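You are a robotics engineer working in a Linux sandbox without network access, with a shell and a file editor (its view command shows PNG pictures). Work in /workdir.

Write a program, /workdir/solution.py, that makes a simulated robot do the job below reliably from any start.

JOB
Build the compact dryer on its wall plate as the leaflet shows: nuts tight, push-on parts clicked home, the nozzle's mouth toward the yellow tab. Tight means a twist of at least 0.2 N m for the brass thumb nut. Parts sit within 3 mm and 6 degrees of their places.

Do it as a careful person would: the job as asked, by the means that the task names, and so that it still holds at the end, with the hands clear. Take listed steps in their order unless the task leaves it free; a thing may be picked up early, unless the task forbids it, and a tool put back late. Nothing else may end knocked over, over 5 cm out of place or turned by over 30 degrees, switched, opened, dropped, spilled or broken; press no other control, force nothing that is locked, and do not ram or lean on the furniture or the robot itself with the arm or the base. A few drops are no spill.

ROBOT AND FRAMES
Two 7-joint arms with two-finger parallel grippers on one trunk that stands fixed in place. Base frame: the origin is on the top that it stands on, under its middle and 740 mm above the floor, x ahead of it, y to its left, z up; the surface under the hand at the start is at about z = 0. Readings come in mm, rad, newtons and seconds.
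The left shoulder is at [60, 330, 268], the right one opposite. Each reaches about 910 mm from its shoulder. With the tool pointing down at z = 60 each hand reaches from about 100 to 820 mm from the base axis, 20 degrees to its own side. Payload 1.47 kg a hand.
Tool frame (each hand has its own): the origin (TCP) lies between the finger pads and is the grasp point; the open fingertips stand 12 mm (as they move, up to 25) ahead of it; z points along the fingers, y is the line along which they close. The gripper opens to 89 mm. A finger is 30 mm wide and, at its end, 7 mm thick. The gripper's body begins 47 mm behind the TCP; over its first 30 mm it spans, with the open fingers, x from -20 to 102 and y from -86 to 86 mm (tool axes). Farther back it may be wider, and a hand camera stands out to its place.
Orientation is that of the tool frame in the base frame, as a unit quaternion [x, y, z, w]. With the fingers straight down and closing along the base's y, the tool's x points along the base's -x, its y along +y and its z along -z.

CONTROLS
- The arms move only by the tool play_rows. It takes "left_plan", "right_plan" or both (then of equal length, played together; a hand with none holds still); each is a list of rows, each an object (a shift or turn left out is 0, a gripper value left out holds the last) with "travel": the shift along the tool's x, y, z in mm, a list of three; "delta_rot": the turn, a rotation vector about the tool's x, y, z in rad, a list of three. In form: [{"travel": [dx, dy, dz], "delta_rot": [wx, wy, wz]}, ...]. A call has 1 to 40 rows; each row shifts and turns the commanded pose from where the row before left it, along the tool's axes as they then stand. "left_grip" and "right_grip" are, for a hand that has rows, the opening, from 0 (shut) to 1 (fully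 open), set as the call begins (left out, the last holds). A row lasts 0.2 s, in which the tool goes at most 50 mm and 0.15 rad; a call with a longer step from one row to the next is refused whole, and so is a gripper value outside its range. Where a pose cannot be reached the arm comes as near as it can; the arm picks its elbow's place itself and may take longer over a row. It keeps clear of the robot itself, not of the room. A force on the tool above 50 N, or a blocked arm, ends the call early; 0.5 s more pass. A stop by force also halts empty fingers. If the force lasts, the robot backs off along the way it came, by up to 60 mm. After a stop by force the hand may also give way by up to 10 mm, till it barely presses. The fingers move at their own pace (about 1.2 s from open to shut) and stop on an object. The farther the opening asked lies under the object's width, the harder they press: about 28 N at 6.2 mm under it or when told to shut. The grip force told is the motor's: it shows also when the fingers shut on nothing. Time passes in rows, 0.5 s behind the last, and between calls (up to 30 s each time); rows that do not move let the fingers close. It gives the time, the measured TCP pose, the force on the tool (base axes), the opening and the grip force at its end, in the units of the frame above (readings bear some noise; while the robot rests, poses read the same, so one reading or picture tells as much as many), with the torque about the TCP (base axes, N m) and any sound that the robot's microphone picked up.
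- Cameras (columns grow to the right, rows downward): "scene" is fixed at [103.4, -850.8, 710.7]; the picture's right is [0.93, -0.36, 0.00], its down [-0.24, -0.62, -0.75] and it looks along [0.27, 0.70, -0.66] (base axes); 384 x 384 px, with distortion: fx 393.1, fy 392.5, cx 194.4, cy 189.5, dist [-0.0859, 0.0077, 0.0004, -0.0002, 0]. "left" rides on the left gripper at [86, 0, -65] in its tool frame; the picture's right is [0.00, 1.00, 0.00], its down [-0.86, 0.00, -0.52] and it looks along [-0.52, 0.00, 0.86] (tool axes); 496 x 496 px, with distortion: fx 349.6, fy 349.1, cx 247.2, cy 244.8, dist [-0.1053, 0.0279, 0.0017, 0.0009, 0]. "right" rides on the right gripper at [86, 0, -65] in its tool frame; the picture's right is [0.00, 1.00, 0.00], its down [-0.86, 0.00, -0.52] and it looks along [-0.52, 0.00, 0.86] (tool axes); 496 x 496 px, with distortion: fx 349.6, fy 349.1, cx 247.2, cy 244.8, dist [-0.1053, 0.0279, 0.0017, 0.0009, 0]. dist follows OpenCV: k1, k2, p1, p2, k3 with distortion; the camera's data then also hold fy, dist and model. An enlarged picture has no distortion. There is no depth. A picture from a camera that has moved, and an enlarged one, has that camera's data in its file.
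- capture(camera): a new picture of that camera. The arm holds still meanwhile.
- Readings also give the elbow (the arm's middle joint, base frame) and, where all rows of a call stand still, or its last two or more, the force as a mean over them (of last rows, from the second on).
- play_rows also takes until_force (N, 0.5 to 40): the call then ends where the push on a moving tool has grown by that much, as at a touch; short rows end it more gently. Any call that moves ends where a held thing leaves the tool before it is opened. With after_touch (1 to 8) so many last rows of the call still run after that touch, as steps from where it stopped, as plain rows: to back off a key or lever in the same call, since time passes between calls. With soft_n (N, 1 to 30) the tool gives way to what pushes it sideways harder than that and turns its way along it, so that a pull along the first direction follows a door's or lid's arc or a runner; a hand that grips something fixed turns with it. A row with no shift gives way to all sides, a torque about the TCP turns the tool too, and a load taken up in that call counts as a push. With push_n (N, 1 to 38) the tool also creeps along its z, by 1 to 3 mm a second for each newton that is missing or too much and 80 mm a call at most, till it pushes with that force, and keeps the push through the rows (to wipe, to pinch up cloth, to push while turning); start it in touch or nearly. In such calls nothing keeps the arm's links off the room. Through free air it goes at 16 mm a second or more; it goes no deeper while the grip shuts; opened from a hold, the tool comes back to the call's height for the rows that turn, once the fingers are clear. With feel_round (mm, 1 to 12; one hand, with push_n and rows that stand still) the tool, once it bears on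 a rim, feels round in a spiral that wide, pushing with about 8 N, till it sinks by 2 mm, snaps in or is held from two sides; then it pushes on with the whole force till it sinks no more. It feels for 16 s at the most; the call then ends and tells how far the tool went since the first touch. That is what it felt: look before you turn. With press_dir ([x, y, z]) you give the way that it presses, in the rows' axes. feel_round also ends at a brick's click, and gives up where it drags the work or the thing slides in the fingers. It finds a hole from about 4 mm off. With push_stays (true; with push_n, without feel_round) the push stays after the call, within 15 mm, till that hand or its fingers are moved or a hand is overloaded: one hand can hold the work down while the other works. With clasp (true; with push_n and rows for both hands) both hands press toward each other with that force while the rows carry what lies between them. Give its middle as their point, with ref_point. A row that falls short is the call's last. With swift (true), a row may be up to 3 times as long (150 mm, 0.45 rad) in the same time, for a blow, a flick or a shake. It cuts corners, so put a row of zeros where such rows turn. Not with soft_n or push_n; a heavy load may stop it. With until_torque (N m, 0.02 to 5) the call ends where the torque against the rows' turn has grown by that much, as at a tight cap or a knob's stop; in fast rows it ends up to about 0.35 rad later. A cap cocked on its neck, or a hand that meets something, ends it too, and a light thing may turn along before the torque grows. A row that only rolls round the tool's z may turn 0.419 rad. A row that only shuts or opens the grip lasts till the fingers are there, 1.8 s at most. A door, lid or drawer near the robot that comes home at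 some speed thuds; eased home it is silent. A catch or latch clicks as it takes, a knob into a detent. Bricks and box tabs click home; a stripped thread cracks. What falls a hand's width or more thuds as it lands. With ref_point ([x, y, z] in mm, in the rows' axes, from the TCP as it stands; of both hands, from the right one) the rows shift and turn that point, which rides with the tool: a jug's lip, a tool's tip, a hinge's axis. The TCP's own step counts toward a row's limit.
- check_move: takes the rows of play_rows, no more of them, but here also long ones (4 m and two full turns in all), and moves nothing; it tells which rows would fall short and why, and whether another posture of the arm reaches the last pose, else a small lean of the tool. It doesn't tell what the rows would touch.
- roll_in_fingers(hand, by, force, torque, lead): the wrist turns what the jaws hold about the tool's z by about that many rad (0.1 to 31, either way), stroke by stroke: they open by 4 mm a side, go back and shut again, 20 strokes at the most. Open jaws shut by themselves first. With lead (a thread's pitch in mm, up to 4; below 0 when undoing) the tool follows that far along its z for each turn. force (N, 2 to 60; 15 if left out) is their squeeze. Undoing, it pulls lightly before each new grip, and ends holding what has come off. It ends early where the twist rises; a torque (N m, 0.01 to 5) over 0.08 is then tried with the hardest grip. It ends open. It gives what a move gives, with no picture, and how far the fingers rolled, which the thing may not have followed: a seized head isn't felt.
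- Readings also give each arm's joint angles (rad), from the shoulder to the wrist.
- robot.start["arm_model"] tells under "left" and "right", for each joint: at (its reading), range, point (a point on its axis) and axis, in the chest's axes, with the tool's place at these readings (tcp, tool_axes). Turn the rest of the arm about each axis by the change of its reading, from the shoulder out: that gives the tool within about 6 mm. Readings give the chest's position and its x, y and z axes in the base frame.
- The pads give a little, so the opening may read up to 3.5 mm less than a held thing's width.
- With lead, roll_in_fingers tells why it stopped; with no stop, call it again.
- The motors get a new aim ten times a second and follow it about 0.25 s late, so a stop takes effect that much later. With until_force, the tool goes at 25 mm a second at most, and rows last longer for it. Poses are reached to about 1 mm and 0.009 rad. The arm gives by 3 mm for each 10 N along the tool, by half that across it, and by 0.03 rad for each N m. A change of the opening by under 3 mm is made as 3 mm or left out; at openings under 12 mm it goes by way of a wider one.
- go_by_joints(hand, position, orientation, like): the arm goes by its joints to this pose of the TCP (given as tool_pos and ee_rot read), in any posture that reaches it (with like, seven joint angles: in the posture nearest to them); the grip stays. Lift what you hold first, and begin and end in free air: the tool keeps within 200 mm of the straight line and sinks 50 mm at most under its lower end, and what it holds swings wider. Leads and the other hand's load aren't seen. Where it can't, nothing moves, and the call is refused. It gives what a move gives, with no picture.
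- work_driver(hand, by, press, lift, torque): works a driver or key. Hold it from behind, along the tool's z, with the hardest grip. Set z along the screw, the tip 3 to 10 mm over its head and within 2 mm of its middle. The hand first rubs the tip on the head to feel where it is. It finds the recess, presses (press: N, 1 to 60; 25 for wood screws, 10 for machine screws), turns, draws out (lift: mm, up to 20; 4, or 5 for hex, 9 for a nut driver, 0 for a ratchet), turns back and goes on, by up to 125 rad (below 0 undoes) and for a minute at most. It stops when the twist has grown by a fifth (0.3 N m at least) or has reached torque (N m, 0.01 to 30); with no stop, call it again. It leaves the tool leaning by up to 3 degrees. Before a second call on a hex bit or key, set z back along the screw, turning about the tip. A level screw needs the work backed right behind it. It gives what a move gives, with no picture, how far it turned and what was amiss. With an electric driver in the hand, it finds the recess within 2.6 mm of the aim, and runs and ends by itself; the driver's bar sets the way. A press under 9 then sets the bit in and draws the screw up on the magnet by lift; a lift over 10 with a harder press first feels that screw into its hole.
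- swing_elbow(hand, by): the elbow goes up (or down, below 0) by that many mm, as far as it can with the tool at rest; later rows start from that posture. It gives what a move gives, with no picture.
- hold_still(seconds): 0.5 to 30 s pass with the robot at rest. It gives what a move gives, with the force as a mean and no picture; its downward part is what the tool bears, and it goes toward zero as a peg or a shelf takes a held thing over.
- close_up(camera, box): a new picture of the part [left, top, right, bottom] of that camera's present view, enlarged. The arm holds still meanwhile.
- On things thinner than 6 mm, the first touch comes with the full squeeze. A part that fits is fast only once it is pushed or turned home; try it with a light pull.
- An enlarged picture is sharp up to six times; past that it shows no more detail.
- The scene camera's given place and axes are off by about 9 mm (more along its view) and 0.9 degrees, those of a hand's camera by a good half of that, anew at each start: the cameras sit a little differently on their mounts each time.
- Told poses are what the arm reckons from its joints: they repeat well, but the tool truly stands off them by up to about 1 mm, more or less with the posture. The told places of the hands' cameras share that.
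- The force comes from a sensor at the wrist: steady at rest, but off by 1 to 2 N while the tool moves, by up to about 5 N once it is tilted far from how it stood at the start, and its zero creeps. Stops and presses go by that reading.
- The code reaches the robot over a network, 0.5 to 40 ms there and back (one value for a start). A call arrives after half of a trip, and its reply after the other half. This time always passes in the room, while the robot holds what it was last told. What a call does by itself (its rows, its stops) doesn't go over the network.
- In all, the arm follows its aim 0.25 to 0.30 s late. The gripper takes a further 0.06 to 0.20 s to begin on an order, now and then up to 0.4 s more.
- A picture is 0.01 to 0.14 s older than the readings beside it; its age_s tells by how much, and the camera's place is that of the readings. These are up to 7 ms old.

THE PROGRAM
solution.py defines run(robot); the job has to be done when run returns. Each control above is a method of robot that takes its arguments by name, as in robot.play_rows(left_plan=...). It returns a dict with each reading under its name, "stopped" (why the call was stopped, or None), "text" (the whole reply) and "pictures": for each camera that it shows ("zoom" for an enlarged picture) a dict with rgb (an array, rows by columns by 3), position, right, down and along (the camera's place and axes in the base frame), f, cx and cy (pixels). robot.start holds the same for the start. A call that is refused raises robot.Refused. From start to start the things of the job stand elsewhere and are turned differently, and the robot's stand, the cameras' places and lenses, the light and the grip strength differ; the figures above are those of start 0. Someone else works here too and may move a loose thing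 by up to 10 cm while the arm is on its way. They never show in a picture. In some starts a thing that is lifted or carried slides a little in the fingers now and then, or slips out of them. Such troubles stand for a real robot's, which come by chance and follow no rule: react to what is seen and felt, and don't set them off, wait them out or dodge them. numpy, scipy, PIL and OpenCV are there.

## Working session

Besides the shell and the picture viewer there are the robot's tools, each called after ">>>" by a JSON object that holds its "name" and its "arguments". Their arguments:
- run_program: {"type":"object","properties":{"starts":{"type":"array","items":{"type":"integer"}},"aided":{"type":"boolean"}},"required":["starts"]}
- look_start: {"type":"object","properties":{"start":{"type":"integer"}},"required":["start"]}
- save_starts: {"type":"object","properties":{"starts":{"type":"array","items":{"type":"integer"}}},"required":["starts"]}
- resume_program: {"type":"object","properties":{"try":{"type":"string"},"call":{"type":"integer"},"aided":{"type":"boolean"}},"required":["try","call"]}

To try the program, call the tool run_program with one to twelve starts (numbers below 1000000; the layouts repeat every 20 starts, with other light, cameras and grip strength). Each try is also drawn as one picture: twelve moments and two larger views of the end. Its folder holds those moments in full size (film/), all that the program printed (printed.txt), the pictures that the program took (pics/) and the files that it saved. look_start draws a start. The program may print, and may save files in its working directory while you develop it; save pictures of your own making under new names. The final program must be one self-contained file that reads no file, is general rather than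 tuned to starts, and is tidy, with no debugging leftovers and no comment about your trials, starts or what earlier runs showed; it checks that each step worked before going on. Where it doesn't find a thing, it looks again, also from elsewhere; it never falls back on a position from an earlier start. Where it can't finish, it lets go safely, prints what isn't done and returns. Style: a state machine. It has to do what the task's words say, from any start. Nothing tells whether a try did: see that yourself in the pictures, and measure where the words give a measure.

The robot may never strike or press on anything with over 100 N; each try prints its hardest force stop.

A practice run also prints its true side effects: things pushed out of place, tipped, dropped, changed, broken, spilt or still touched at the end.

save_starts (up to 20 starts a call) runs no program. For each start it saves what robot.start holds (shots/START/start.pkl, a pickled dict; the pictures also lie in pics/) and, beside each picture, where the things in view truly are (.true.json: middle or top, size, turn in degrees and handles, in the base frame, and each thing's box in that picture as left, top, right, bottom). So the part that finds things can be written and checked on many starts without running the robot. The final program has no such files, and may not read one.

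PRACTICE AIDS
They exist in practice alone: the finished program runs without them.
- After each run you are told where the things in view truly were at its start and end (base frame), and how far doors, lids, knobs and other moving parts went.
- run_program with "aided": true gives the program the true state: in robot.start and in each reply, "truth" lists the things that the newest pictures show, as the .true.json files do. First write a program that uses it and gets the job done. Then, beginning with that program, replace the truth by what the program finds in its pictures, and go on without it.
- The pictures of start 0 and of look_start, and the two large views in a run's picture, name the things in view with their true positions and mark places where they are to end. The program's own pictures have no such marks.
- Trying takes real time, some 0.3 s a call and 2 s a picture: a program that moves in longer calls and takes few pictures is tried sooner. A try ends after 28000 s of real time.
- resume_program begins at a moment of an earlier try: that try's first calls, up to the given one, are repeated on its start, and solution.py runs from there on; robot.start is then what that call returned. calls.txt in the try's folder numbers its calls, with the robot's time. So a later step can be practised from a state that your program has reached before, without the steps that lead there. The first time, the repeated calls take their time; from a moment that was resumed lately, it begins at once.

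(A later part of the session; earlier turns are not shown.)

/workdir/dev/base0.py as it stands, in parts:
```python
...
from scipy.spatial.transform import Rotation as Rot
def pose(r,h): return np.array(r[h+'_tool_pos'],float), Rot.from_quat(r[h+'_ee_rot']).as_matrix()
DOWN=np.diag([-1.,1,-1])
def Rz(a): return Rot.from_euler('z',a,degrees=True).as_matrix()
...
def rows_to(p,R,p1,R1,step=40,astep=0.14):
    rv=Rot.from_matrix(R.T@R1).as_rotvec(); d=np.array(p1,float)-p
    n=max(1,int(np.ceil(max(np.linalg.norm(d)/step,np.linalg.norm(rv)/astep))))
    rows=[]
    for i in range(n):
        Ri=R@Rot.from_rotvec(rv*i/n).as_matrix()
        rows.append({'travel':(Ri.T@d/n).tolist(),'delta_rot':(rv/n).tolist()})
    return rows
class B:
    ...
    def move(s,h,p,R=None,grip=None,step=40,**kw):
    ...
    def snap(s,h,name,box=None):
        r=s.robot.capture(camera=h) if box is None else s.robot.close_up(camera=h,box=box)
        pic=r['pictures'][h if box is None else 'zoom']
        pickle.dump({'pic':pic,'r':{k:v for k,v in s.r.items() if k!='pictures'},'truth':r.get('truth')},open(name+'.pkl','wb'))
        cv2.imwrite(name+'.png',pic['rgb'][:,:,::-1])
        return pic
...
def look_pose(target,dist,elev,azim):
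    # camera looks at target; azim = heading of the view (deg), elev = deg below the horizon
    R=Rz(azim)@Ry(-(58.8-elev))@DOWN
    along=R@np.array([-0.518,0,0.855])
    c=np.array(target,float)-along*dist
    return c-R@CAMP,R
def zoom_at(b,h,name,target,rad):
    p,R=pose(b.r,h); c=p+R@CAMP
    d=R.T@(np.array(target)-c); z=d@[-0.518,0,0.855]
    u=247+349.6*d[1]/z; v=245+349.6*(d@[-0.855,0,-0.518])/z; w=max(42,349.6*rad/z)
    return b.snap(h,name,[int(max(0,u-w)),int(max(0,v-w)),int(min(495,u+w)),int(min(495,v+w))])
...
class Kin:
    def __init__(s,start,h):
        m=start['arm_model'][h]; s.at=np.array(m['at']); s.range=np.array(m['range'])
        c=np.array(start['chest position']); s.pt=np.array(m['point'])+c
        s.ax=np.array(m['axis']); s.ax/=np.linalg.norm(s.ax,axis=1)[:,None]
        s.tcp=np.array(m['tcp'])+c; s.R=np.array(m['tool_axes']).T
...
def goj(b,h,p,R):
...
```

```bash
cd /workdir; mkdir -p src; cat > src/a_geometry.py <<'E'
import itertools

import cv2
import numpy as np
from scipy import ndimage
from scipy.spatial import ConvexHull
from scipy.spatial.transform import Rotation

# ---------------------------------------------------------------------------
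# Poses: 4 x 4 matrices, lengths in mm, angles in degrees unless named rad
# ---------------------------------------------------------------------------

X, Y, Z = np.eye(3)


def frame(position=(0, 0, 0), axes=None):
    pose = np.eye(4)
    pose[:3, 3] = position
    if axes is not None:
        pose[:3, :3] = axes
    return pose


def shift(x=0.0, y=0.0, z=0.0):
    return frame((x, y, z))


def spin(rotvec):
    return cv2.Rodrigues(np.asarray(rotvec, float))[0]


def turn(axis, degrees):
    return frame(axes=spin(np.asarray(axis) * np.radians(degrees)))


def rotvec_of(axes):
    return Rotation.from_matrix(axes[:3, :3]).as_rotvec()


def invert(pose):
    return frame(-pose[:3, :3].T @ pose[:3, 3], pose[:3, :3].T)


def place(pose, points):
    return np.asarray(points, float) @ pose[:3, :3].T + pose[:3, 3]


def nudge(pose, step):
    """The pose shifted by step[:3] and turned about its own origin by step[3:] (rad), in the outer axes."""
    return frame(pose[:3, 3] + step[:3], spin(step[3:]) @ pose[:3, :3])


def between(start, end, share):
    return nudge(start, share * np.r_[end[:3, 3] - start[:3, 3], rotvec_of(end @ invert(start))])


def gap(a, b):
    """Distance (mm) and angle (degrees) between two poses."""
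    return np.linalg.norm(a[:3, 3] - b[:3, 3]), np.degrees(np.linalg.norm(rotvec_of(a @ invert(b))))


def heading(vector):
    return np.degrees(np.arctan2(vector[1], vector[0]))


def wrap(degrees):
    return (degrees + 180) % 360 - 180


def unit(vectors):
    return vectors / np.maximum(np.linalg.norm(vectors, axis=-1, keepdims=True), 1e-9)


def circle(radius, z, at=(0, 0), count=24):
    angles = np.arange(count) * 2 * np.pi / count
    return np.c_[at[0] + radius * np.cos(angles), at[1] + radius * np.sin(angles), np.full(count, float(z))]


def rectangle(length, width, z, at=(0, 0)):
    return np.array([[at[0] + i * length / 2, at[1] + j * width / 2, z]
                     for i, j in ((-1, -1), (1, -1), (1, 1), (-1, 1))], float)


def brick(xs, ys, zs):
    return np.array(list(itertools.product(xs, ys, zs)), float)


class Solid:
    """A convex body, given by its corners, with a convex hole if it has one."""

    SKIN = 0.2

    def __init__(self, corners, hole=None):
        self.corners = np.asarray(corners, float)
        self.planes = self.planes_of(self.corners)
        self.hole = None if hole is None else self.planes_of(hole)

    @staticmethod
    def planes_of(corners):
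        return np.unique(ConvexHull(corners).equations.round(5), axis=0)

    @staticmethod
    def passage(planes, points, rays, skin):
        """Where each ray enters and leaves the body, as shares of its length."""
        height = points @ planes[:, :3].T + planes[:, 3] + skin
        slope = rays @ planes[:, :3].T
        slope[np.abs(slope) < 1e-9] = 1e-9
        crossing = -height / slope
        return np.where(slope < 0, crossing, 0).max(1).clip(0), np.where(slope > 0, crossing, 1).min(1)

    def hides(self, points, eye):
        enter, leave = self.passage(self.planes, points, eye - points, self.SKIN)
        hidden = enter < leave
        if self.hole is not None:
            hole_enter, hole_leave = self.passage(self.hole, points, eye - points, -self.SKIN)
            hidden &= (hole_enter > enter) | (hole_leave < leave)
        return hidden

    def distance(self, points):
        """A lower bound of each point's distance from the body, negative inside."""
        return (points @ self.planes[:, :3].T + self.planes[:, 3]).max(1)


class Shape:
    """What a thing looks like (its edges and round walls) and the room it takes (its solids)."""

    def __init__(self, spacing=2.0):
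        self.spacing = spacing
        self.points = np.zeros((0, 3))
        self.tangents = np.zeros((0, 3))
        self.walls = np.zeros((0, 5))
        self.solids = []

    def count(self, length):
        return max(2, int(round(length / self.spacing)))

    def add(self, points, tangents):
        self.points = np.vstack([self.points, points])
        self.tangents = np.vstack([self.tangents, np.broadcast_to(tangents, points.shape)])

    def line(self, start, end):
        start, end = np.asarray(start, float), np.asarray(end, float)
        count = self.count(np.linalg.norm(end - start))
        self.add(start + np.outer((np.arange(count) + 0.5) / count, end - start), unit(end - start))

    def loop(self, corners):
        for start, end in zip(corners, np.roll(corners, -1, axis=0)):
            self.line(start, end)

    def ring(self, radius, z, at=(0, 0), pose=np.eye(4)):
        points = circle(radius, z, at, max(12, self.count(2 * np.pi * radius)))
        self.add(place(pose, points), np.cross(Z, unit(points - (*at, z))) @ pose[:3, :3].T)

    def lathe(self, profile, at=(0, 0), bore=None, rings=None):
        """A round body from its outline of (radius, z); rings picks the corners of it that show as edges."""
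        for index in range(len(profile)) if rings is None else rings:
            self.ring(*profile[index], at)
        for (r0, z0), (r1, z1) in zip(profile, profile[1:]):
            if z1 - z0 > 2.5:
                count = self.count(z1 - z0)
                share = (np.arange(count) + 0.5) / count
                self.walls = np.vstack([self.walls, np.c_[np.tile(at, (count, 1)), r0 + (r1 - r0) * share,
                                                          z0 + (z1 - z0) * share,
                                                          np.full(count, (r1 - r0) / (z1 - z0))]])
        hole = bore and np.vstack([circle(bore * 1.01, z, at) for z in (profile[0][1] - 1, profile[-1][1] + 1)])
        self.solids.append(Solid(np.vstack([circle(r, z, at) for r, z in profile]), hole))

    def prism(self, layers, hole=None):
        """A body with flat faces from its horizontal sections, lowest first."""
        for layer in layers:
            self.loop(layer)
        for lower, upper in zip(layers, layers[1:]):
            if upper[0, 2] - lower[0, 2] > 3:
                for start, end in zip(lower, upper):
                    self.line(start, end)
        self.solids.append(Solid(np.vstack(layers), hole))

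    def corners(self):
        return np.vstack([solid.corners for solid in self.solids])

    def edges(self, eye):
        """Edge points and their directions for an eye at this place: sharp edges and the outlines of walls."""
        points, tangents = [self.points], [self.tangents]
        centre, (radius, z, slope) = self.walls[:, :2], self.walls[:, 2:].T
        toward = eye[:2] - centre
        cosine = (radius + slope * (eye[2] - z)) / np.maximum(np.linalg.norm(toward, axis=1), 1e-6)
        shows = np.abs(cosine) < 0.95
        for side in (-1, 1):
            angle = np.arctan2(toward[:, 1], toward[:, 0]) + side * np.arccos(cosine.clip(-1, 1))
            out = np.c_[np.cos(angle), np.sin(angle)]
            points.append(np.c_[centre + radius[:, None] * out, z][shows])
            tangents.append(unit(np.c_[slope[:, None] * out, np.ones(len(z))])[shows])
        return np.vstack(points), np.vstack(tangents)

    def hides(self, points, eye):
        hidden = np.zeros(len(points), bool)
        for solid in self.solids:
            hidden[~hidden] = solid.hides(points[~hidden], eye)
        return hidden

E
cat > src/c_vision.py <<'E'

# ---------------------------------------------------------------------------
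# Pictures, and fitting a shape's edges to them
# ---------------------------------------------------------------------------

class View:
    """One picture, freed of distortion, with the place of its camera and the things that block its sight."""

    def __init__(self, picture, mount=np.eye(4), blockers=()):
        self.rgb = np.ascontiguousarray(picture["rgb"])
        self.focal = float(picture["f"])
        self.centre = np.array([picture["cx"], picture["cy"]], float)
        if picture.get("dist") is not None:
            lens = np.array([[self.focal, 0, self.centre[0]], [0, picture["fy"], self.centre[1]], [0, 0, 1]])
            ideal = np.array([[self.focal, 0, self.centre[0]], [0, self.focal, self.centre[1]], [0, 0, 1]])
            self.rgb = cv2.undistort(self.rgb, lens, np.asarray(picture["dist"], float), None, ideal)
        axes = Rotation.from_matrix(np.array([picture["right"], picture["down"], picture["along"]]).T).as_matrix()
        self.told = frame(picture["position"], axes)
        self.pose = self.told @ mount
        self.blockers = list(blockers)
        self.size = np.array(self.rgb.shape[1::-1])
        self.blurred = {}

    @property
    def eye(self):
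        return self.pose[:3, 3]

    def pixels(self, local):
        return self.centre + self.focal * local[..., :2] / np.maximum(local[..., 2:], 1.0)

    def project(self, points):
        return self.pixels(place(invert(self.pose), points))

    def on_level(self, pixels, z):
        """The points at height z that these pixels show."""
        flat = (np.asarray(pixels, float) - self.centre) / self.focal
        rays = np.concatenate([flat, np.ones(flat.shape[:-1] + (1,))], -1) @ self.pose[:3, :3].T
        return self.eye + rays * ((z - self.eye[2]) / np.minimum(rays[..., 2], -1e-3))[..., None]

    def contains(self, pixels, margin=2):
        return np.all((pixels >= margin) & (pixels <= self.size - 1 - margin), axis=-1)

    def blocked(self, points):
        hidden = np.zeros(len(points), bool)
        for shape, pose in self.blockers:
            back = invert(pose)
            hidden |= shape.hides(place(back, points), place(back, self.eye))
        return hidden

    def tone(self, step):
        """The picture with its dark tones stretched, smoothed for sampling every step pixels."""
        level = max(0, int(round(2 * np.log2(step))))
        if level not in self.blurred:
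            tone = np.sqrt(self.rgb.astype(np.float32) / 255 + 0.02)
            self.blurred[level] = cv2.GaussianBlur(tone, (0, 0), 0.75 * 2 ** (level / 2))
        return self.blurred[level]


def sample(image, pixels):
    pixels = pixels.astype(np.float32)
    return cv2.remap(image, pixels[..., 0], pixels[..., 1], cv2.INTER_LINEAR, borderMode=cv2.BORDER_REPLICATE)


class Match:
    """The visible edge points of a shape in one view, each with the picture's edge nearest to it."""

    FAINT, CLEAR = 0.008, 0.035

    def __init__(self, view, shape, pose, reach):
        eye = place(invert(pose), view.eye)
        points, tangents = shape.edges(eye)
        world = place(pose, points)
        pixels = view.project(world)
        along = view.project(world + 0.1 * tangents @ pose[:3, :3].T) - pixels
        depth = place(invert(view.pose), world)[:, 2]
        seen = view.contains(pixels, 4) & (depth > 20) & (np.linalg.norm(along, axis=1) * depth > 0.02 * view.focal)
        seen[seen] = ~shape.hides(points[seen], eye)
        seen[seen] = ~view.blocked(world[seen])
        self.view, self.index, self.points = view, np.flatnonzero(seen), points[seen]
        along, pixels = unit(along[seen]), pixels[seen]
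        self.normals = along[:, ::-1] * (1, -1)
        self.scale = view.focal / np.median(depth[seen] if seen.any() else 300)
        self.span = max(reach * self.scale, 2.5)
        self.offsets, self.weights = self.search(pixels, along) if seen.any() else (np.zeros(0), np.zeros(0))
        self.targets = pixels + self.offsets[:, None] * self.normals

    def search(self, pixels, along):
        step = max(1.0, self.span / 9)
        half = int(np.ceil(self.span / step)) + 2
        across = np.arange(-half, half + 1) * step
        line = pixels[:, None] + across[None, :, None] * self.normals[:, None]
        tone = self.view.tone(step)
        profile = sum(sample(tone, line + k * step * along[:, None]) for k in (-1.5, 0, 1.5)) / 3
        slope = np.linalg.norm(profile[:, 2:] - profile[:, :-2], axis=2)
        before, here, after = slope[:, :-2], slope[:, 1:-1], slope[:, 2:]
        strength = np.tanh((here - self.FAINT).clip(0) / self.CLEAR) * ((here >= before) & (here > after))
        offsets = across[2:-2] + step * 0.5 * (before - after) / np.minimum(before - 2 * here + after, -1e-6)
        merit = strength * (1 + here.clip(0, 0.3)) * np.exp(-2 * (across[2:-2] / self.span) ** 2)
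        best = np.arange(len(pixels)), merit.argmax(1)
        return offsets[best].clip(-self.span, self.span), strength[best]

    def misses(self, pose, camera=None):
        """How far (pixels) each point lies from its edge, with the shape and the camera at these poses."""
        local = place(invert(self.view.pose if camera is None else camera) @ pose, self.points)
        return ((self.view.pixels(local) - self.targets) * self.normals).sum(1)

    def support(self):
        """For each point, from 0 to 1, how well an edge of the picture bears it out."""
        return self.weights * np.exp(-0.5 * (self.offsets / max(0.3 * self.scale, 0.8)) ** 2)


def solve(misses, matches, values, doubt, rounds=3):
    """Robust least squares: misses(values) gives the matches' misses; doubt is each value's prior spread."""
    weights = np.concatenate([match.weights for match in matches])
    widths = np.concatenate([np.full(len(match.weights), 0.3 * match.span) for match in matches])
    for _ in range(rounds):
        now = misses(values)
        slopes = np.array([(misses(values + 1e-4 * step) - now) / 1e-4 for step in np.diag(doubt)]).T
        trust = weights / (widths ** 2 + now ** 2) ** 2 * widths ** 2
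        normal = slopes.T @ (slopes * trust[:, None]) + np.eye(len(values))
        values = values - doubt * np.linalg.solve(normal, slopes.T @ (trust * now) + values / doubt)
    return values


ON_TABLE = np.array([20, 20, 0.05, 1e-4, 1e-4, 0.5])
ANYHOW = np.array([10, 10, 10, 0.2, 0.2, 0.3])


def fit(shape, views, pose, doubt=ON_TABLE, reaches=(5, 3, 2, 1.2, 0.8), axes=np.eye(3)):
    """Move the shape till its edges lie on the pictures'. Returns the pose and the share of edges borne out.

    doubt says how far it may shift along, and turn about, the given axes; reaches are the search widths (mm).
    """
    def moved(values):
        return nudge(pose, np.r_[axes @ values[:3], axes @ values[3:]])

    values = np.zeros(6)
    for reach in reaches:
        matches = [Match(view, shape, moved(values), reach) for view in views]
        values = solve(lambda v: np.concatenate([match.misses(moved(v)) for match in matches]),
                       matches, values, np.asarray(doubt, float))
    return moved(values), agreement(shape, views, moved(values))


def agreement(shape, views, pose):
    support = np.concatenate([Match(view, shape, pose, 0.8).support() for view in views])
    return support.sum() / max(len(support), 30)

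E
cat > dev/tools.py <<'E'
import sys,glob,pickle,json,os
_src=''.join(open(f).read() for f in sorted(glob.glob('/workdir/src/*.py')))
exec(compile(_src,'/workdir/dev/_all.py','exec'),globals()); open('/workdir/dev/_all.py','w').write(_src)
np.set_printoptions(precision=2,suppress=True,linewidth=200)
def ld(f): return pickle.load(open(f,'rb'))
def overlay(view,items,S=1.5,g=0.75,reach=0.8,dots=True):
    im=cv2.resize((255*(view.rgb[:,:,::-1]/255.)**g).astype('uint8'),None,fx=S,fy=S,interpolation=cv2.INTER_CUBIC)
    for shape,pose in items:
        m=Match(view,shape,pose,reach); px=(view.project(place(pose,m.points))+0.5)*S-0.5
        for p,s in zip(px,m.support()):
            cv2.circle(im,tuple((p*16).round().astype(int).tolist()),18,(0,255,0) if s>0.5 else (255,0,255),-1,cv2.LINE_AA,4)
    return im
def mont(ims,cols,size,out='/workdir/pics/a.png',labels=None):
    o=[]
    for k,i in enumerate(ims):
        s=size/max(i.shape[:2]); i=cv2.resize(i,None,fx=s,fy=s,interpolation=cv2.INTER_AREA if s<1 else cv2.INTER_CUBIC)
        c=np.zeros((size,size,3),'uint8'); c[:i.shape[0],:i.shape[1]]=i[:size,:size]
        if labels: cv2.putText(c,str(labels[k]),(3,14),0,0.5,(0,0,0),3);cv2.putText(c,str(labels[k]),(3,14),0,0.5,(255,255,255),1)
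        o.append(c)
    while len(o)%cols: o.append(o[0]*0)
    cv2.imwrite(out,np.vstack([np.hstack(o[i:i+cols]) for i in range(0,len(o),cols)]))
class Frozen(Shape):
    rec=[]; pos=None
    def count(s,l):
        if Frozen.pos is None: n=Shape.count(s,l); Frozen.rec.append(n); return n
        Frozen.pos+=1; return Frozen.rec[Frozen.pos-1]
def measure(build,dims,views,pose,free_mount=False,mount=np.eye(4),reaches=(3,2,1.5,1,.8,.6,.6),pdoubt=(5,5,.05,1e-4,1e-4,.1),ddoubt=1.0,jitter=False):
    """refine dims (dict) of build(Shape, dims)"""
    keys=list(dims); d0=np.array([dims[k] for k in keys],float); nd=len(keys)
    doubt=np.r_[np.full(nd,ddoubt),pdoubt,np.array([5,5,5,.02,.02,.02,.01])*(1 if free_mount else 1e-5)]
    grp=None
    if jitter:
        grp=[];eyes=[]
        for v in views:
            j=[i for i,e in enumerate(eyes) if np.linalg.norm(e-v.told[:3,3])<3]
            if not j: eyes.append(v.told[:3,3]); j=[len(eyes)-1]
            grp.append(j[0])
        doubt=np.r_[doubt,np.full(3*len(eyes),0.03)]
    vals=np.zeros(len(doubt)); f0=[v.focal for v in views]; cache={}
    def shape_of(v):
        key=v[:nd].tobytes()
        if key not in cache:
            if len(cache)==0: Frozen.rec=[];Frozen.pos=None
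            else: Frozen.pos=0
            cache[key]=build(Frozen,dict(zip(keys,d0+v[:nd])))
        return cache[key]
    def setup(v):
        M=nudge(mount,v[nd+6:nd+12])
        for i,(w,f) in enumerate(zip(views,f0)):
            w.pose=w.told@M; w.focal=f*(1+v[nd+12])
            if grp: w.pose=shift(*v[nd+13+3*grp[i]:][:3])@w.pose
        return shape_of(v),nudge(pose,v[nd:nd+6]),M
    for reach in reaches:
        sh,P,M=setup(vals); ms=[Match(w,sh,P,reach) for w in views]; eyes_=[place(invert(P),w.eye) for w in views]
        def misses(v):
            sh,P,M=setup(v); o=[]
            for m,e in zip(ms,eyes_):
                m.points=sh.edges(e)[0][m.index]; o.append(m.misses(P))
            return np.concatenate(o)
        vals=solve(misses,ms,vals,doubt,2)
    sh,P,M=setup(vals)
    print('dims',{k:round(float(x),2) for k,x in zip(keys,d0+vals[:nd])})
    print('pose',P[:3,3],round(heading(P[:3,0]),2),'agree',round(agreement(sh,views,P),3))
    if free_mount: print('mount',M[:3,3],np.degrees(rotvec_of(M)),'focal',round(vals[nd+12],4))
    if grp: print('jit',vals[nd+13:].reshape(-1,3).ravel())
    return sh,P,M
E
cat > dev/m_plate.py <<'E'
from tools import *
def build(S,d):
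    s=S(3.0); t=d['t']
    s.prism([rectangle(d['L'],d['W'],0),rectangle(d['L'],d['W'],t)])
    s.prism([rectangle(16,60,z,(-100,0)) for z in (0,d['tabt'])])
    for n in ('h','m','c'):
        at=(d[n+'x'],d[n+'y']); s.lathe([(d[n+'R'],t),(d[n+'R'],d[n+'z'])],at,bore=d[n+'r']); s.ring(d[n+'r'],t,at); s.ring(d[n+'r']+1.3,d[n+'z'],at)
    for n in ('T','G','F'):
        at=(d[n+'x'],d[n+'y'])
        s.prism([rectangle(d[n+'L'],d[n+'W'],z,at) for z in (t,d[n+'z'])],np.vstack([rectangle(d[n+'L']-2*d[n+'w'],d[n+'W']-2*d[n+'w'],z,at) for z in (0,30)]))
        s.loop(rectangle(d[n+'L']-2*d[n+'w'],d[n+'W']-2*d[n+'w'],t,at))
    for n in 'pq':
        at=(d[n+'x'],d[n+'y']); s.lathe([(d['pr'],t),(d['pr'],d['pz'])],at); s.lathe([(d['sr'],d['pz']),(d['sr'],d['sz']-1),(d['sr']-1,d['sz'])],at)
    return s
dims=dict(t=3,L=184,W=204,tabt=2,hx=-48.5,hy=0,hR=24.8,hr=20.7,hz=17,mx=36,my=22,mR=27,mr=23.6,mz=17,cx=-12.5,cy=-66.5,cR=17.2,cr=14,cz=19,
 Tx=47,Ty=-68,TL=43,TW=35,Tz=15,Tw=3,Gx=-60,Gy=-59.5,GL=23,GW=39,Gz=13,Gw=3,Fx=-49.5,Fy=62.5,FL=33,FW=21,Fz=15,Fw=3,px=36,py=-33,qx=36,qy=77,pr=5.5,pz=68,sr=3,sz=82)
views=[View(ld(f'/workdir/runs/004_start0/plate{i}{q}.pkl')['pic']) for i in (0,1,2,3,5) for q in ('q0','q1','q2','q3')]
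sh,P,M=measure(build,dims,views,shift(365,-10,0),True,reaches=(8,6,4,3,2.5,2,1.5,1.2,1,.8,.6,.6),ddoubt=0.3,jitter=True)
pickle.dump(M,open('/workdir/dev/mountL0.pkl','wb'))
mont([overlay(views[i],[(sh,P)]) for i in (4,5,6,7,12,15)],3,620)
E
cd dev; time python3 m_plate.py
```

```text
Traceback (most recent call last):
  File "/workdir/dev/m_plate.py", line 18, in <module>
    sh,P,M=measure(build,dims,views,shift(365,-10,0),True,reaches=(8,6,4,3,2.5,2,1.5,1.2,1,.8,.6,.6),ddoubt=0.3,jitter=True)
           ~~~~~~~^^^^^^^^^^^^^^^^^^^^^^^^^^^^^^^^^^^^^^^^^^^^^^^^^^^^^^^^^^^^^^^^^^^^^^^^^^^^^^^^^^^^^^^^^^^^^^^^^^^^^^^^^^
  File "/workdir/dev/tools.py", line 60, in measure
    vals=solve(misses,ms,vals,doubt,2)
  File "/workdir/dev/_all.py", line 318, in solve
    slopes = np.array([(misses(values + 1e-4 * step) - now) / 1e-4 for step in np.diag(doubt)]).T
                        ~~~~~~^^^^^^^^^^^^^^^^^^^^^^
  File "/workdir/dev/tools.py", line 56, in misses
    sh,P,M=setup(v); o=[]
           ~~~~~^^^
  File "/workdir/dev/tools.py", line 52, in setup
    return shape_of(v),nudge(pose,v[nd:nd+6]),M
           ~~~~~~~~^^^
  File "/workdir/dev/tools.py", line 45, in shape_of
    cache[key]=build(Frozen,dict(zip(keys,d0+v[:nd])))
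               ~~~~~^^^^^^^^^^^^^^^^^^^^^^^^^^^^^^^^^^
  File "/workdir/dev/m_plate.py", line 13, in build
    at=(d[n+'x'],d[n+'y']); s.lathe([(d['pr'],t),(d['pr'],d['pz'])],at); s.lathe([(d['sr'],d['pz']),(d['sr'],d['sz']-1),(d['sr']-1,d['sz'])],at)
                                                                         ~~~~~~~^^^^^^^^^^^^^^^^^^^^^^^^^^^^^^^^^^^^^^^^^^^^^^^^^^^^^^^^^^^^^^^^
  File "/workdir/dev/_all.py", line 157, in lathe
    self.ring(*profile[index], at)
    ~~~~~~~~~^^^^^^^^^^^^^^^^^^^^^
  File "/workdir/dev/_all.py", line 151, in ring
    points = circle(radius, z, at, max(12, self.count(2 * np.pi * radius)))
                                           ~~~~~~~~~~^^^^^^^^^^^^^^^^^^^^
  File "/workdir/dev/tools.py", line 26, in count
    Frozen.pos+=1; return Frozen.rec[Frozen.pos-1]
                          ~~~~~~~~~~^^^^^^^^^^^^^^
IndexError: list index out of range

real	0m0.905s
user	0m0.847s
sys	0m0.156s
```

View /workdir/pics/a.png

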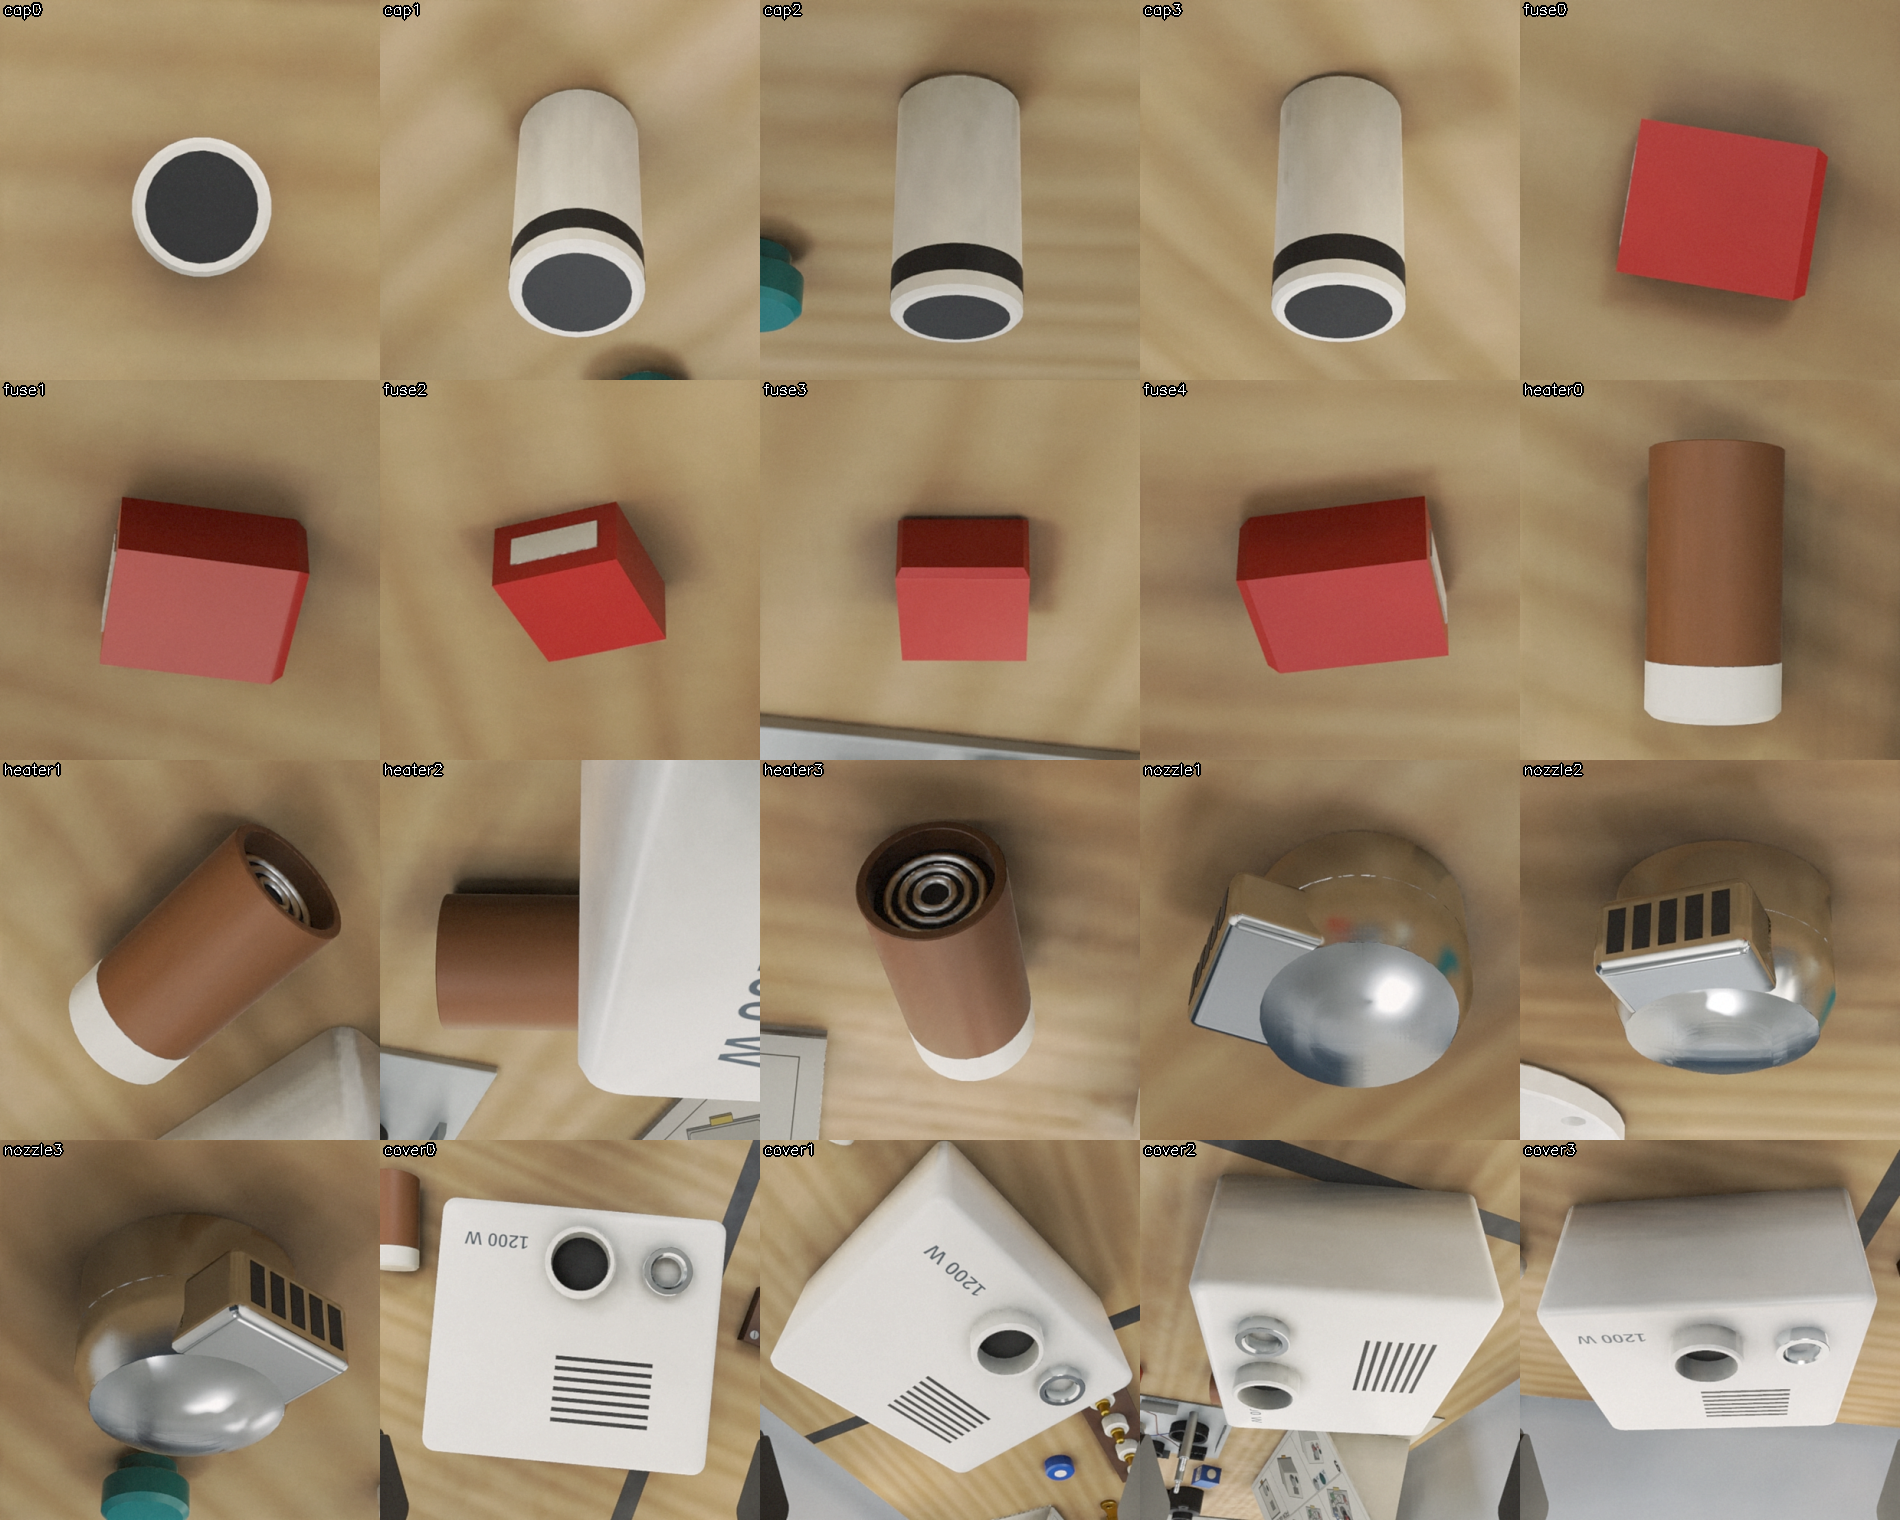

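```bash
cd /workdir/dev; sed -i 's/lower\[0, 2\] > 3:/lower[0, 2] > 5:/; s/z1 - z0 > 2.5:/z1 - z0 > 3.5:/' ../src/a_geometry.py; time python3 m_plate.py
```

```text
dims {'t': 3.31, 'L': 183.95, 'W': 203.94, 'tabt': 3.12, 'hx': -49.91, 'hy': -0.05, 'hR': 23.67, 'hr': 21.22, 'hz': 16.06, 'mx': 36.03, 'my': 22.16, 'mR': 26.95, 'mr': 23.76, 'mz': 15.6, 'cx': -12.82, 'cy': -66.51, 'cR': 16.74, 'cr': 13.73, 'cz': 19.24, 'Tx': 48.44, 'Ty': -68.12, 'TL': 43.07, 'TW': 35.14, 'Tz': 14.85, 'Tw': 2.97, 'Gx': -60.32, 'Gy': -60.01, 'GL': 23.03, 'GW': 39.08, 'Gz': 13.45, 'Gw': 2.89, 'Fx': -50.17, 'Fy': 62.1, 'FL': 33.04, 'FW': 20.98, 'Fz': 15.31, 'Fw': 2.93, 'px': 36.04, 'py': -31.82, 'qx': 35.83, 'qy': 76.21, 'pr': 5.9, 'pz': 66.64, 'sr': 2.95, 'sz': 81.87}
pose [365.62 -10.76  -0.04] 0.24 agree 0.614
mount [ 0.13 -0.3   0.61] [ 0.43 -0.47 -0.95] focal -0.0067
jit [-0.03  0.11 -0.01 -0.04 -0.05 -0.11  0.04  0.    0.05 -0.03 -0.01  0.04  0.05 -0.05  0.04]
real	0m16.928s
user	0m18.957s
sys	0m0.660s
```

View /workdir/pics/a.png

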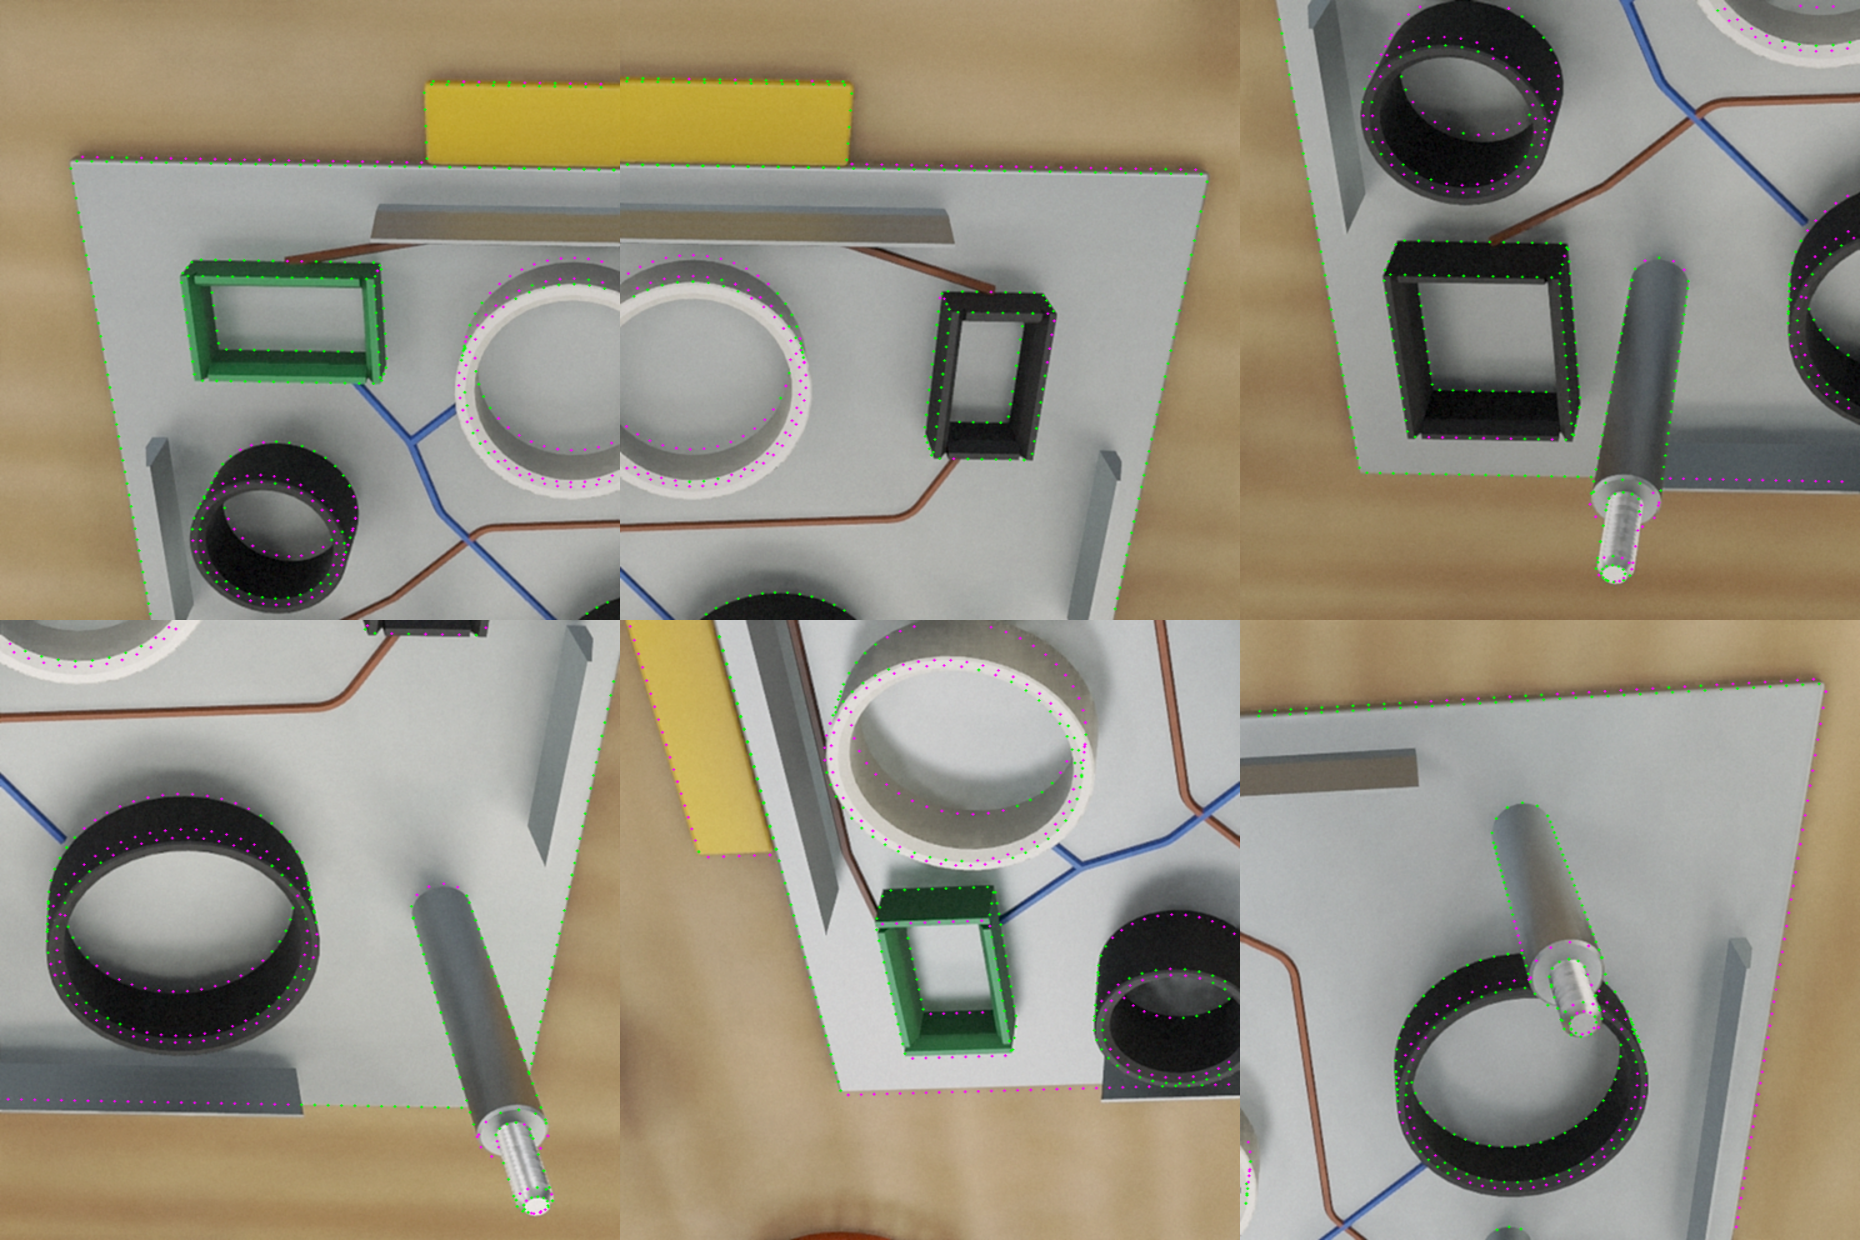

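```bash
cd /workdir/dev; python3 - <<'E'
s=open('m_plate.py').read()
a=s.index('dims=dict'); b=s.index('views=')
s=s[:a]+"""dims=dict(t=4,L=184,W=204,tabt=3,hx=-50,hy=0,hR=24.5,hr=20.5,hz=20,mx=36,my=22,mR=26.5,mr=23.5,mz=19,cx=-12,cy=-66.5,cR=17,cr=13.9,cz=22,
 Tx=48,Ty=-68,TL=43,TW=35,Tz=16,Tw=3,Gx=-60,Gy=-60,GL=23,GW=39,Gz=14,Gw=3,Fx=-50,Fy=62,FL=33,FW=21,Fz=16,Fw=3,px=36,py=-32,qx=36,qy=76,pr=6,pz=67,sr=3,sz=82)
"""+s[b:]
s=s.replace("measure(build,dims,views,shift(365,-10,0),True,reaches=(8,6,4,3,2.5,2,1.5,1.2,1,.8,.6,.6),ddoubt=0.3,jitter=True)","measure(build,dims,views,shift(365.3,-10.5,0),True,mount=ld('mountL0.pkl'),reaches=(3,2.5,2,2,1.5,1.2,1,.8,.6,.6),ddoubt=0.3,jitter=0.3)")
open('m_plate.py','w').write(s)
s=open('tools.py').read().replace("np.full(3*len(eyes),0.03)","np.full(3*len(eyes),jitter)"); open('tools.py','w').write(s)
E
python3 m_plate.py
```

```text
dims {'t': 3.59, 'L': 183.91, 'W': 203.98, 'tabt': 3.63, 'hx': -49.64, 'hy': 0.02, 'hR': 24.22, 'hr': 21.33, 'hz': 20.4, 'mx': 36.16, 'my': 22.1, 'mR': 26.89, 'mr': 24.02, 'mz': 19.76, 'cx': -11.97, 'cy': -66.21, 'cR': 17.14, 'cr': 14.23, 'cz': 21.51, 'Tx': 48.32, 'Ty': -68.24, 'TL': 43.07, 'TW': 35.07, 'Tz': 15.54, 'Tw': 2.93, 'Gx': -60.34, 'Gy': -60.15, 'GL': 23.03, 'GW': 39.08, 'Gz': 13.83, 'Gw': 2.89, 'Fx': -50.12, 'Fy': 62.15, 'FL': 33.06, 'FW': 20.99, 'Fz': 15.8, 'Fw': 2.84, 'px': 36.08, 'py': -32.0, 'qx': 36.06, 'qy': 76.1, 'pr': 5.92, 'pz': 66.62, 'sr': 3.0, 'sz': 82.22}
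pose [365.57 -10.72  -0.  ] 0.46 agree 0.716
mount [-1.09 -0.18  0.69] [ 0.41 -0.23 -1.09] focal -0.0091
jit [-0.29  0.2  -0.48  0.1  -0.21 -0.59  0.05  0.06  0.47  0.1   0.1   0.62  0.04 -0.15  0.04]
```

```bash
cd /workdir/dev; cat > m_plate2.py <<'E'
from tools import *
exec(open('m_plate.py').read().split('dims=dict')[0].split('\n',1)[1])
dims=dict(t=4,L=184,W=204,tabt=4,hx=-50,hy=0,hR=24.5,hr=21,hz=20,mx=36,my=22,mR=27,mr=24,mz=20,cx=-12,cy=-66,cR=17.1,cr=14.1,cz=22,
 Tx=48,Ty=-68,TL=43.1,TW=35.1,Tz=16,Tw=3,Gx=-60,Gy=-60,GL=23.1,GW=39.1,Gz=14,Gw=3,Fx=-50,Fy=62,FL=33.1,FW=21.1,Fz=16,Fw=3,px=36,py=-32,qx=36,qy=76,pr=6,pz=67,sr=3,sz=82)
sh=build(Shape,dims); M=ld('mountL0.pkl'); P=shift(365,-10,0)
for i in range(6):
  for qs in (('q0','q1','q2','q3'),('z',),('',)):
    views=[View(ld(f'/workdir/runs/004_start0/plate{i}{q}.pkl')['pic'],M) for q in qs]
    for v in views: v.pose=views[-1].pose
    f0=[v.focal for v in views]; vals=np.zeros(7); doubt=np.array([5,5,5,.02,.02,.02,.02])
    def cam(v):
        for w,f in zip(views,f0): w.pose=views[-1].told@nudge(M,v[:6]); w.focal=f*(1+v[6])
    for reach in (4,3,2,1.5,1,.8,.6,.6):
        cam(vals); ms=[Match(w,sh,P,reach) for w in views]
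        def misses(v): cam(v); return np.concatenate([m.misses(P) for m in ms])
        vals=solve(misses,ms,vals,doubt)
    cam(vals); N=nudge(M,vals[:6]); print(i,qs[0].ljust(3),N[:3,3],np.degrees(rotvec_of(N)),round(vals[6],4),round(agreement(sh,views,P),3))
E
python3 m_plate2.py
```

```text
0 q0  [-0.58 -0.87  6.07] [ 0.46 -0.15 -0.64] -0.0272 0.742
0 z   [-0.   -0.69  2.13] [ 0.3  -0.37 -0.63] -0.0183 0.767
0     [ 0.21 -0.95 -3.08] [ 0.33 -0.34 -0.62] 0.0001 0.699
1 q0  [ 0.16 -1.99  2.1 ] [ 0.22 -0.36 -0.69] -0.0123 0.685
1 z   [ 0.23 -0.3   1.54] [ 0.29 -0.27 -0.64] -0.0133 0.686
1     [0.23 1.52 1.58] [ 0.61 -0.24 -0.61] -0.0141 0.672
2 q0  [ 0.06 -1.22  1.12] [ 0.29 -0.43 -0.69] -0.0127 0.663
2 z   [ 0.7  -1.32  0.49] [ 0.27 -0.59 -0.73] -0.0098 0.671
2     [ 0.32 -1.3  -0.92] [ 0.21 -0.46 -0.67] -0.0051 0.708
3 q0  [ 1.05  0.62 -0.74] [ 0.6  -0.84 -0.67] -0.0094 0.649
3 z   [-0.13 -0.55  1.16] [ 0.28 -0.36 -0.68] -0.0124 0.704
3     [-0.44 -0.4   0.74] [ 0.32 -0.2  -0.74] -0.0115 0.676
4 q0  [ 0.13 -0.24 -0.27] [ 0.45 -0.48 -0.7 ] -0.0094 0.694
4 z   [ 0.2  -0.86  0.7 ] [ 0.31 -0.48 -0.74] -0.0128 0.707
4     [-0.28 -0.75  0.26] [ 0.32 -0.38 -0.74] -0.0116 0.672
5 q0  [-0.12  0.37  3.89] [ 0.57 -0.22 -0.61] -0.0204 0.718
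5 z   [ 0.2  -0.62  1.49] [ 0.28 -0.3  -0.72] -0.0129 0.73
5     [ 0.25 -0.11  1.4 ] [ 0.38 -0.29 -0.71] -0.0125 0.717
```

```bash
cd /workdir
sed -i "s/^def pose(r,h)/LOG=open('log.txt','w') if __name__!='base0' else None\ndef print(*a): LOG.write(' '.join(map(str,a))+'\\\\n'); LOG.flush()\ndef pose(r,h)/" dev/base0.py; cat dev/base0.py > solution.py; cat >> solution.py <<'E'
def run(robot):
    b=B(robot); t0=time.time()
    T=[365,-10,0]
    def grip(h,g):
        b.r=robot.play_rows(**{h+'_plan':[{}],h+'_grip':g}); print('grip',g,b.r[h+'_gripper_width'],b.r[h+'_grip_force'],b.r['time_s'])
    goj(b,'left',np.array([300,450,330.]),Rz(60)@DOWN)
    for i,(el,az) in enumerate([(60,-20),(60,-90),(55,180),(60,90),(85,180)]):
        p,R=look_pose(T,330,el,az)
        if goj(b,'right',p,R): zoom_at(b,'right',f'rplate{i}',T,135)
    goj(b,'right',np.array([300,-200,200.]),Rz(180)@DOWN)
    for g in (1,0.75,0.5,0.25,0.1,0):
        grip('right',g); b.snap('right',f'fing{int(g*100)}')
    grip('right',1)
    for i,(el,az) in enumerate([(45,180),(35,130)]):
        p,R=look_pose([0,0,80],420,el,az)
        if goj(b,'right',p,R): b.snap('right',f'trunk{i}')
    print('wall',time.time()-t0,b.r['time_s'])
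    # look at the left gripper
    p,R=look_pose([330,150,330],380,10,90); goj(b,'right',p,R)
    for nm,yaw in (('front',90),('side',180)):
        goj(b,'left',np.array([330,150,250.]),Rz(yaw)@DOWN)
        for g in (1,0.45,0) if nm=='front' else (0.45,):
            grip('left',g); zoom_at(b,'right',f'g{nm}{int(g*100)}',[330,150,330],130)
    goj(b,'right',np.array([300,-450,330.]),Rz(-60)@DOWN)
    grip('left',1)
    for i,(el,az) in enumerate([(70,160),(35,-150),(30,180)]):
        p,R=look_pose([180,160,10],300,el,az)
        if goj(b,'left',p,R): zoom_at(b,'left',f'button{i}',[180,160,10],70)
    goj(b,'left',np.array([320,250,150.]),Rz(130)@DOWN)
    for g in (1,0.75,0.5,0.25,0):
        grip('left',g); b.move('left',[320,250,35],Rz(130)@DOWN); b.move('left',[320,250,5],step=2,until_force=3); print(b.r['left_tool_pos'],b.r['left_wrist_force'],b.r['left_gripper_width'],b.r['time_s'])
        b.r=robot.hold_still(seconds=0.5); print(b.r['left_tool_pos'],b.r['left_wrist_force'])
        b.move('left',[320,250,40])
    print(b.r['text'])
    print(robot.check_move(left_plan=rows_to(*pose(b.r,'left'),[60,30,40],Rz(130)@DOWN)))
    print(robot.check_move(left_plan=rows_to(*pose(b.r,'left'),[300,30,140],Rz(130)@DOWN)))
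    print('wall',time.time()-t0,b.r['time_s'])
E
```

```text
(no output)
```

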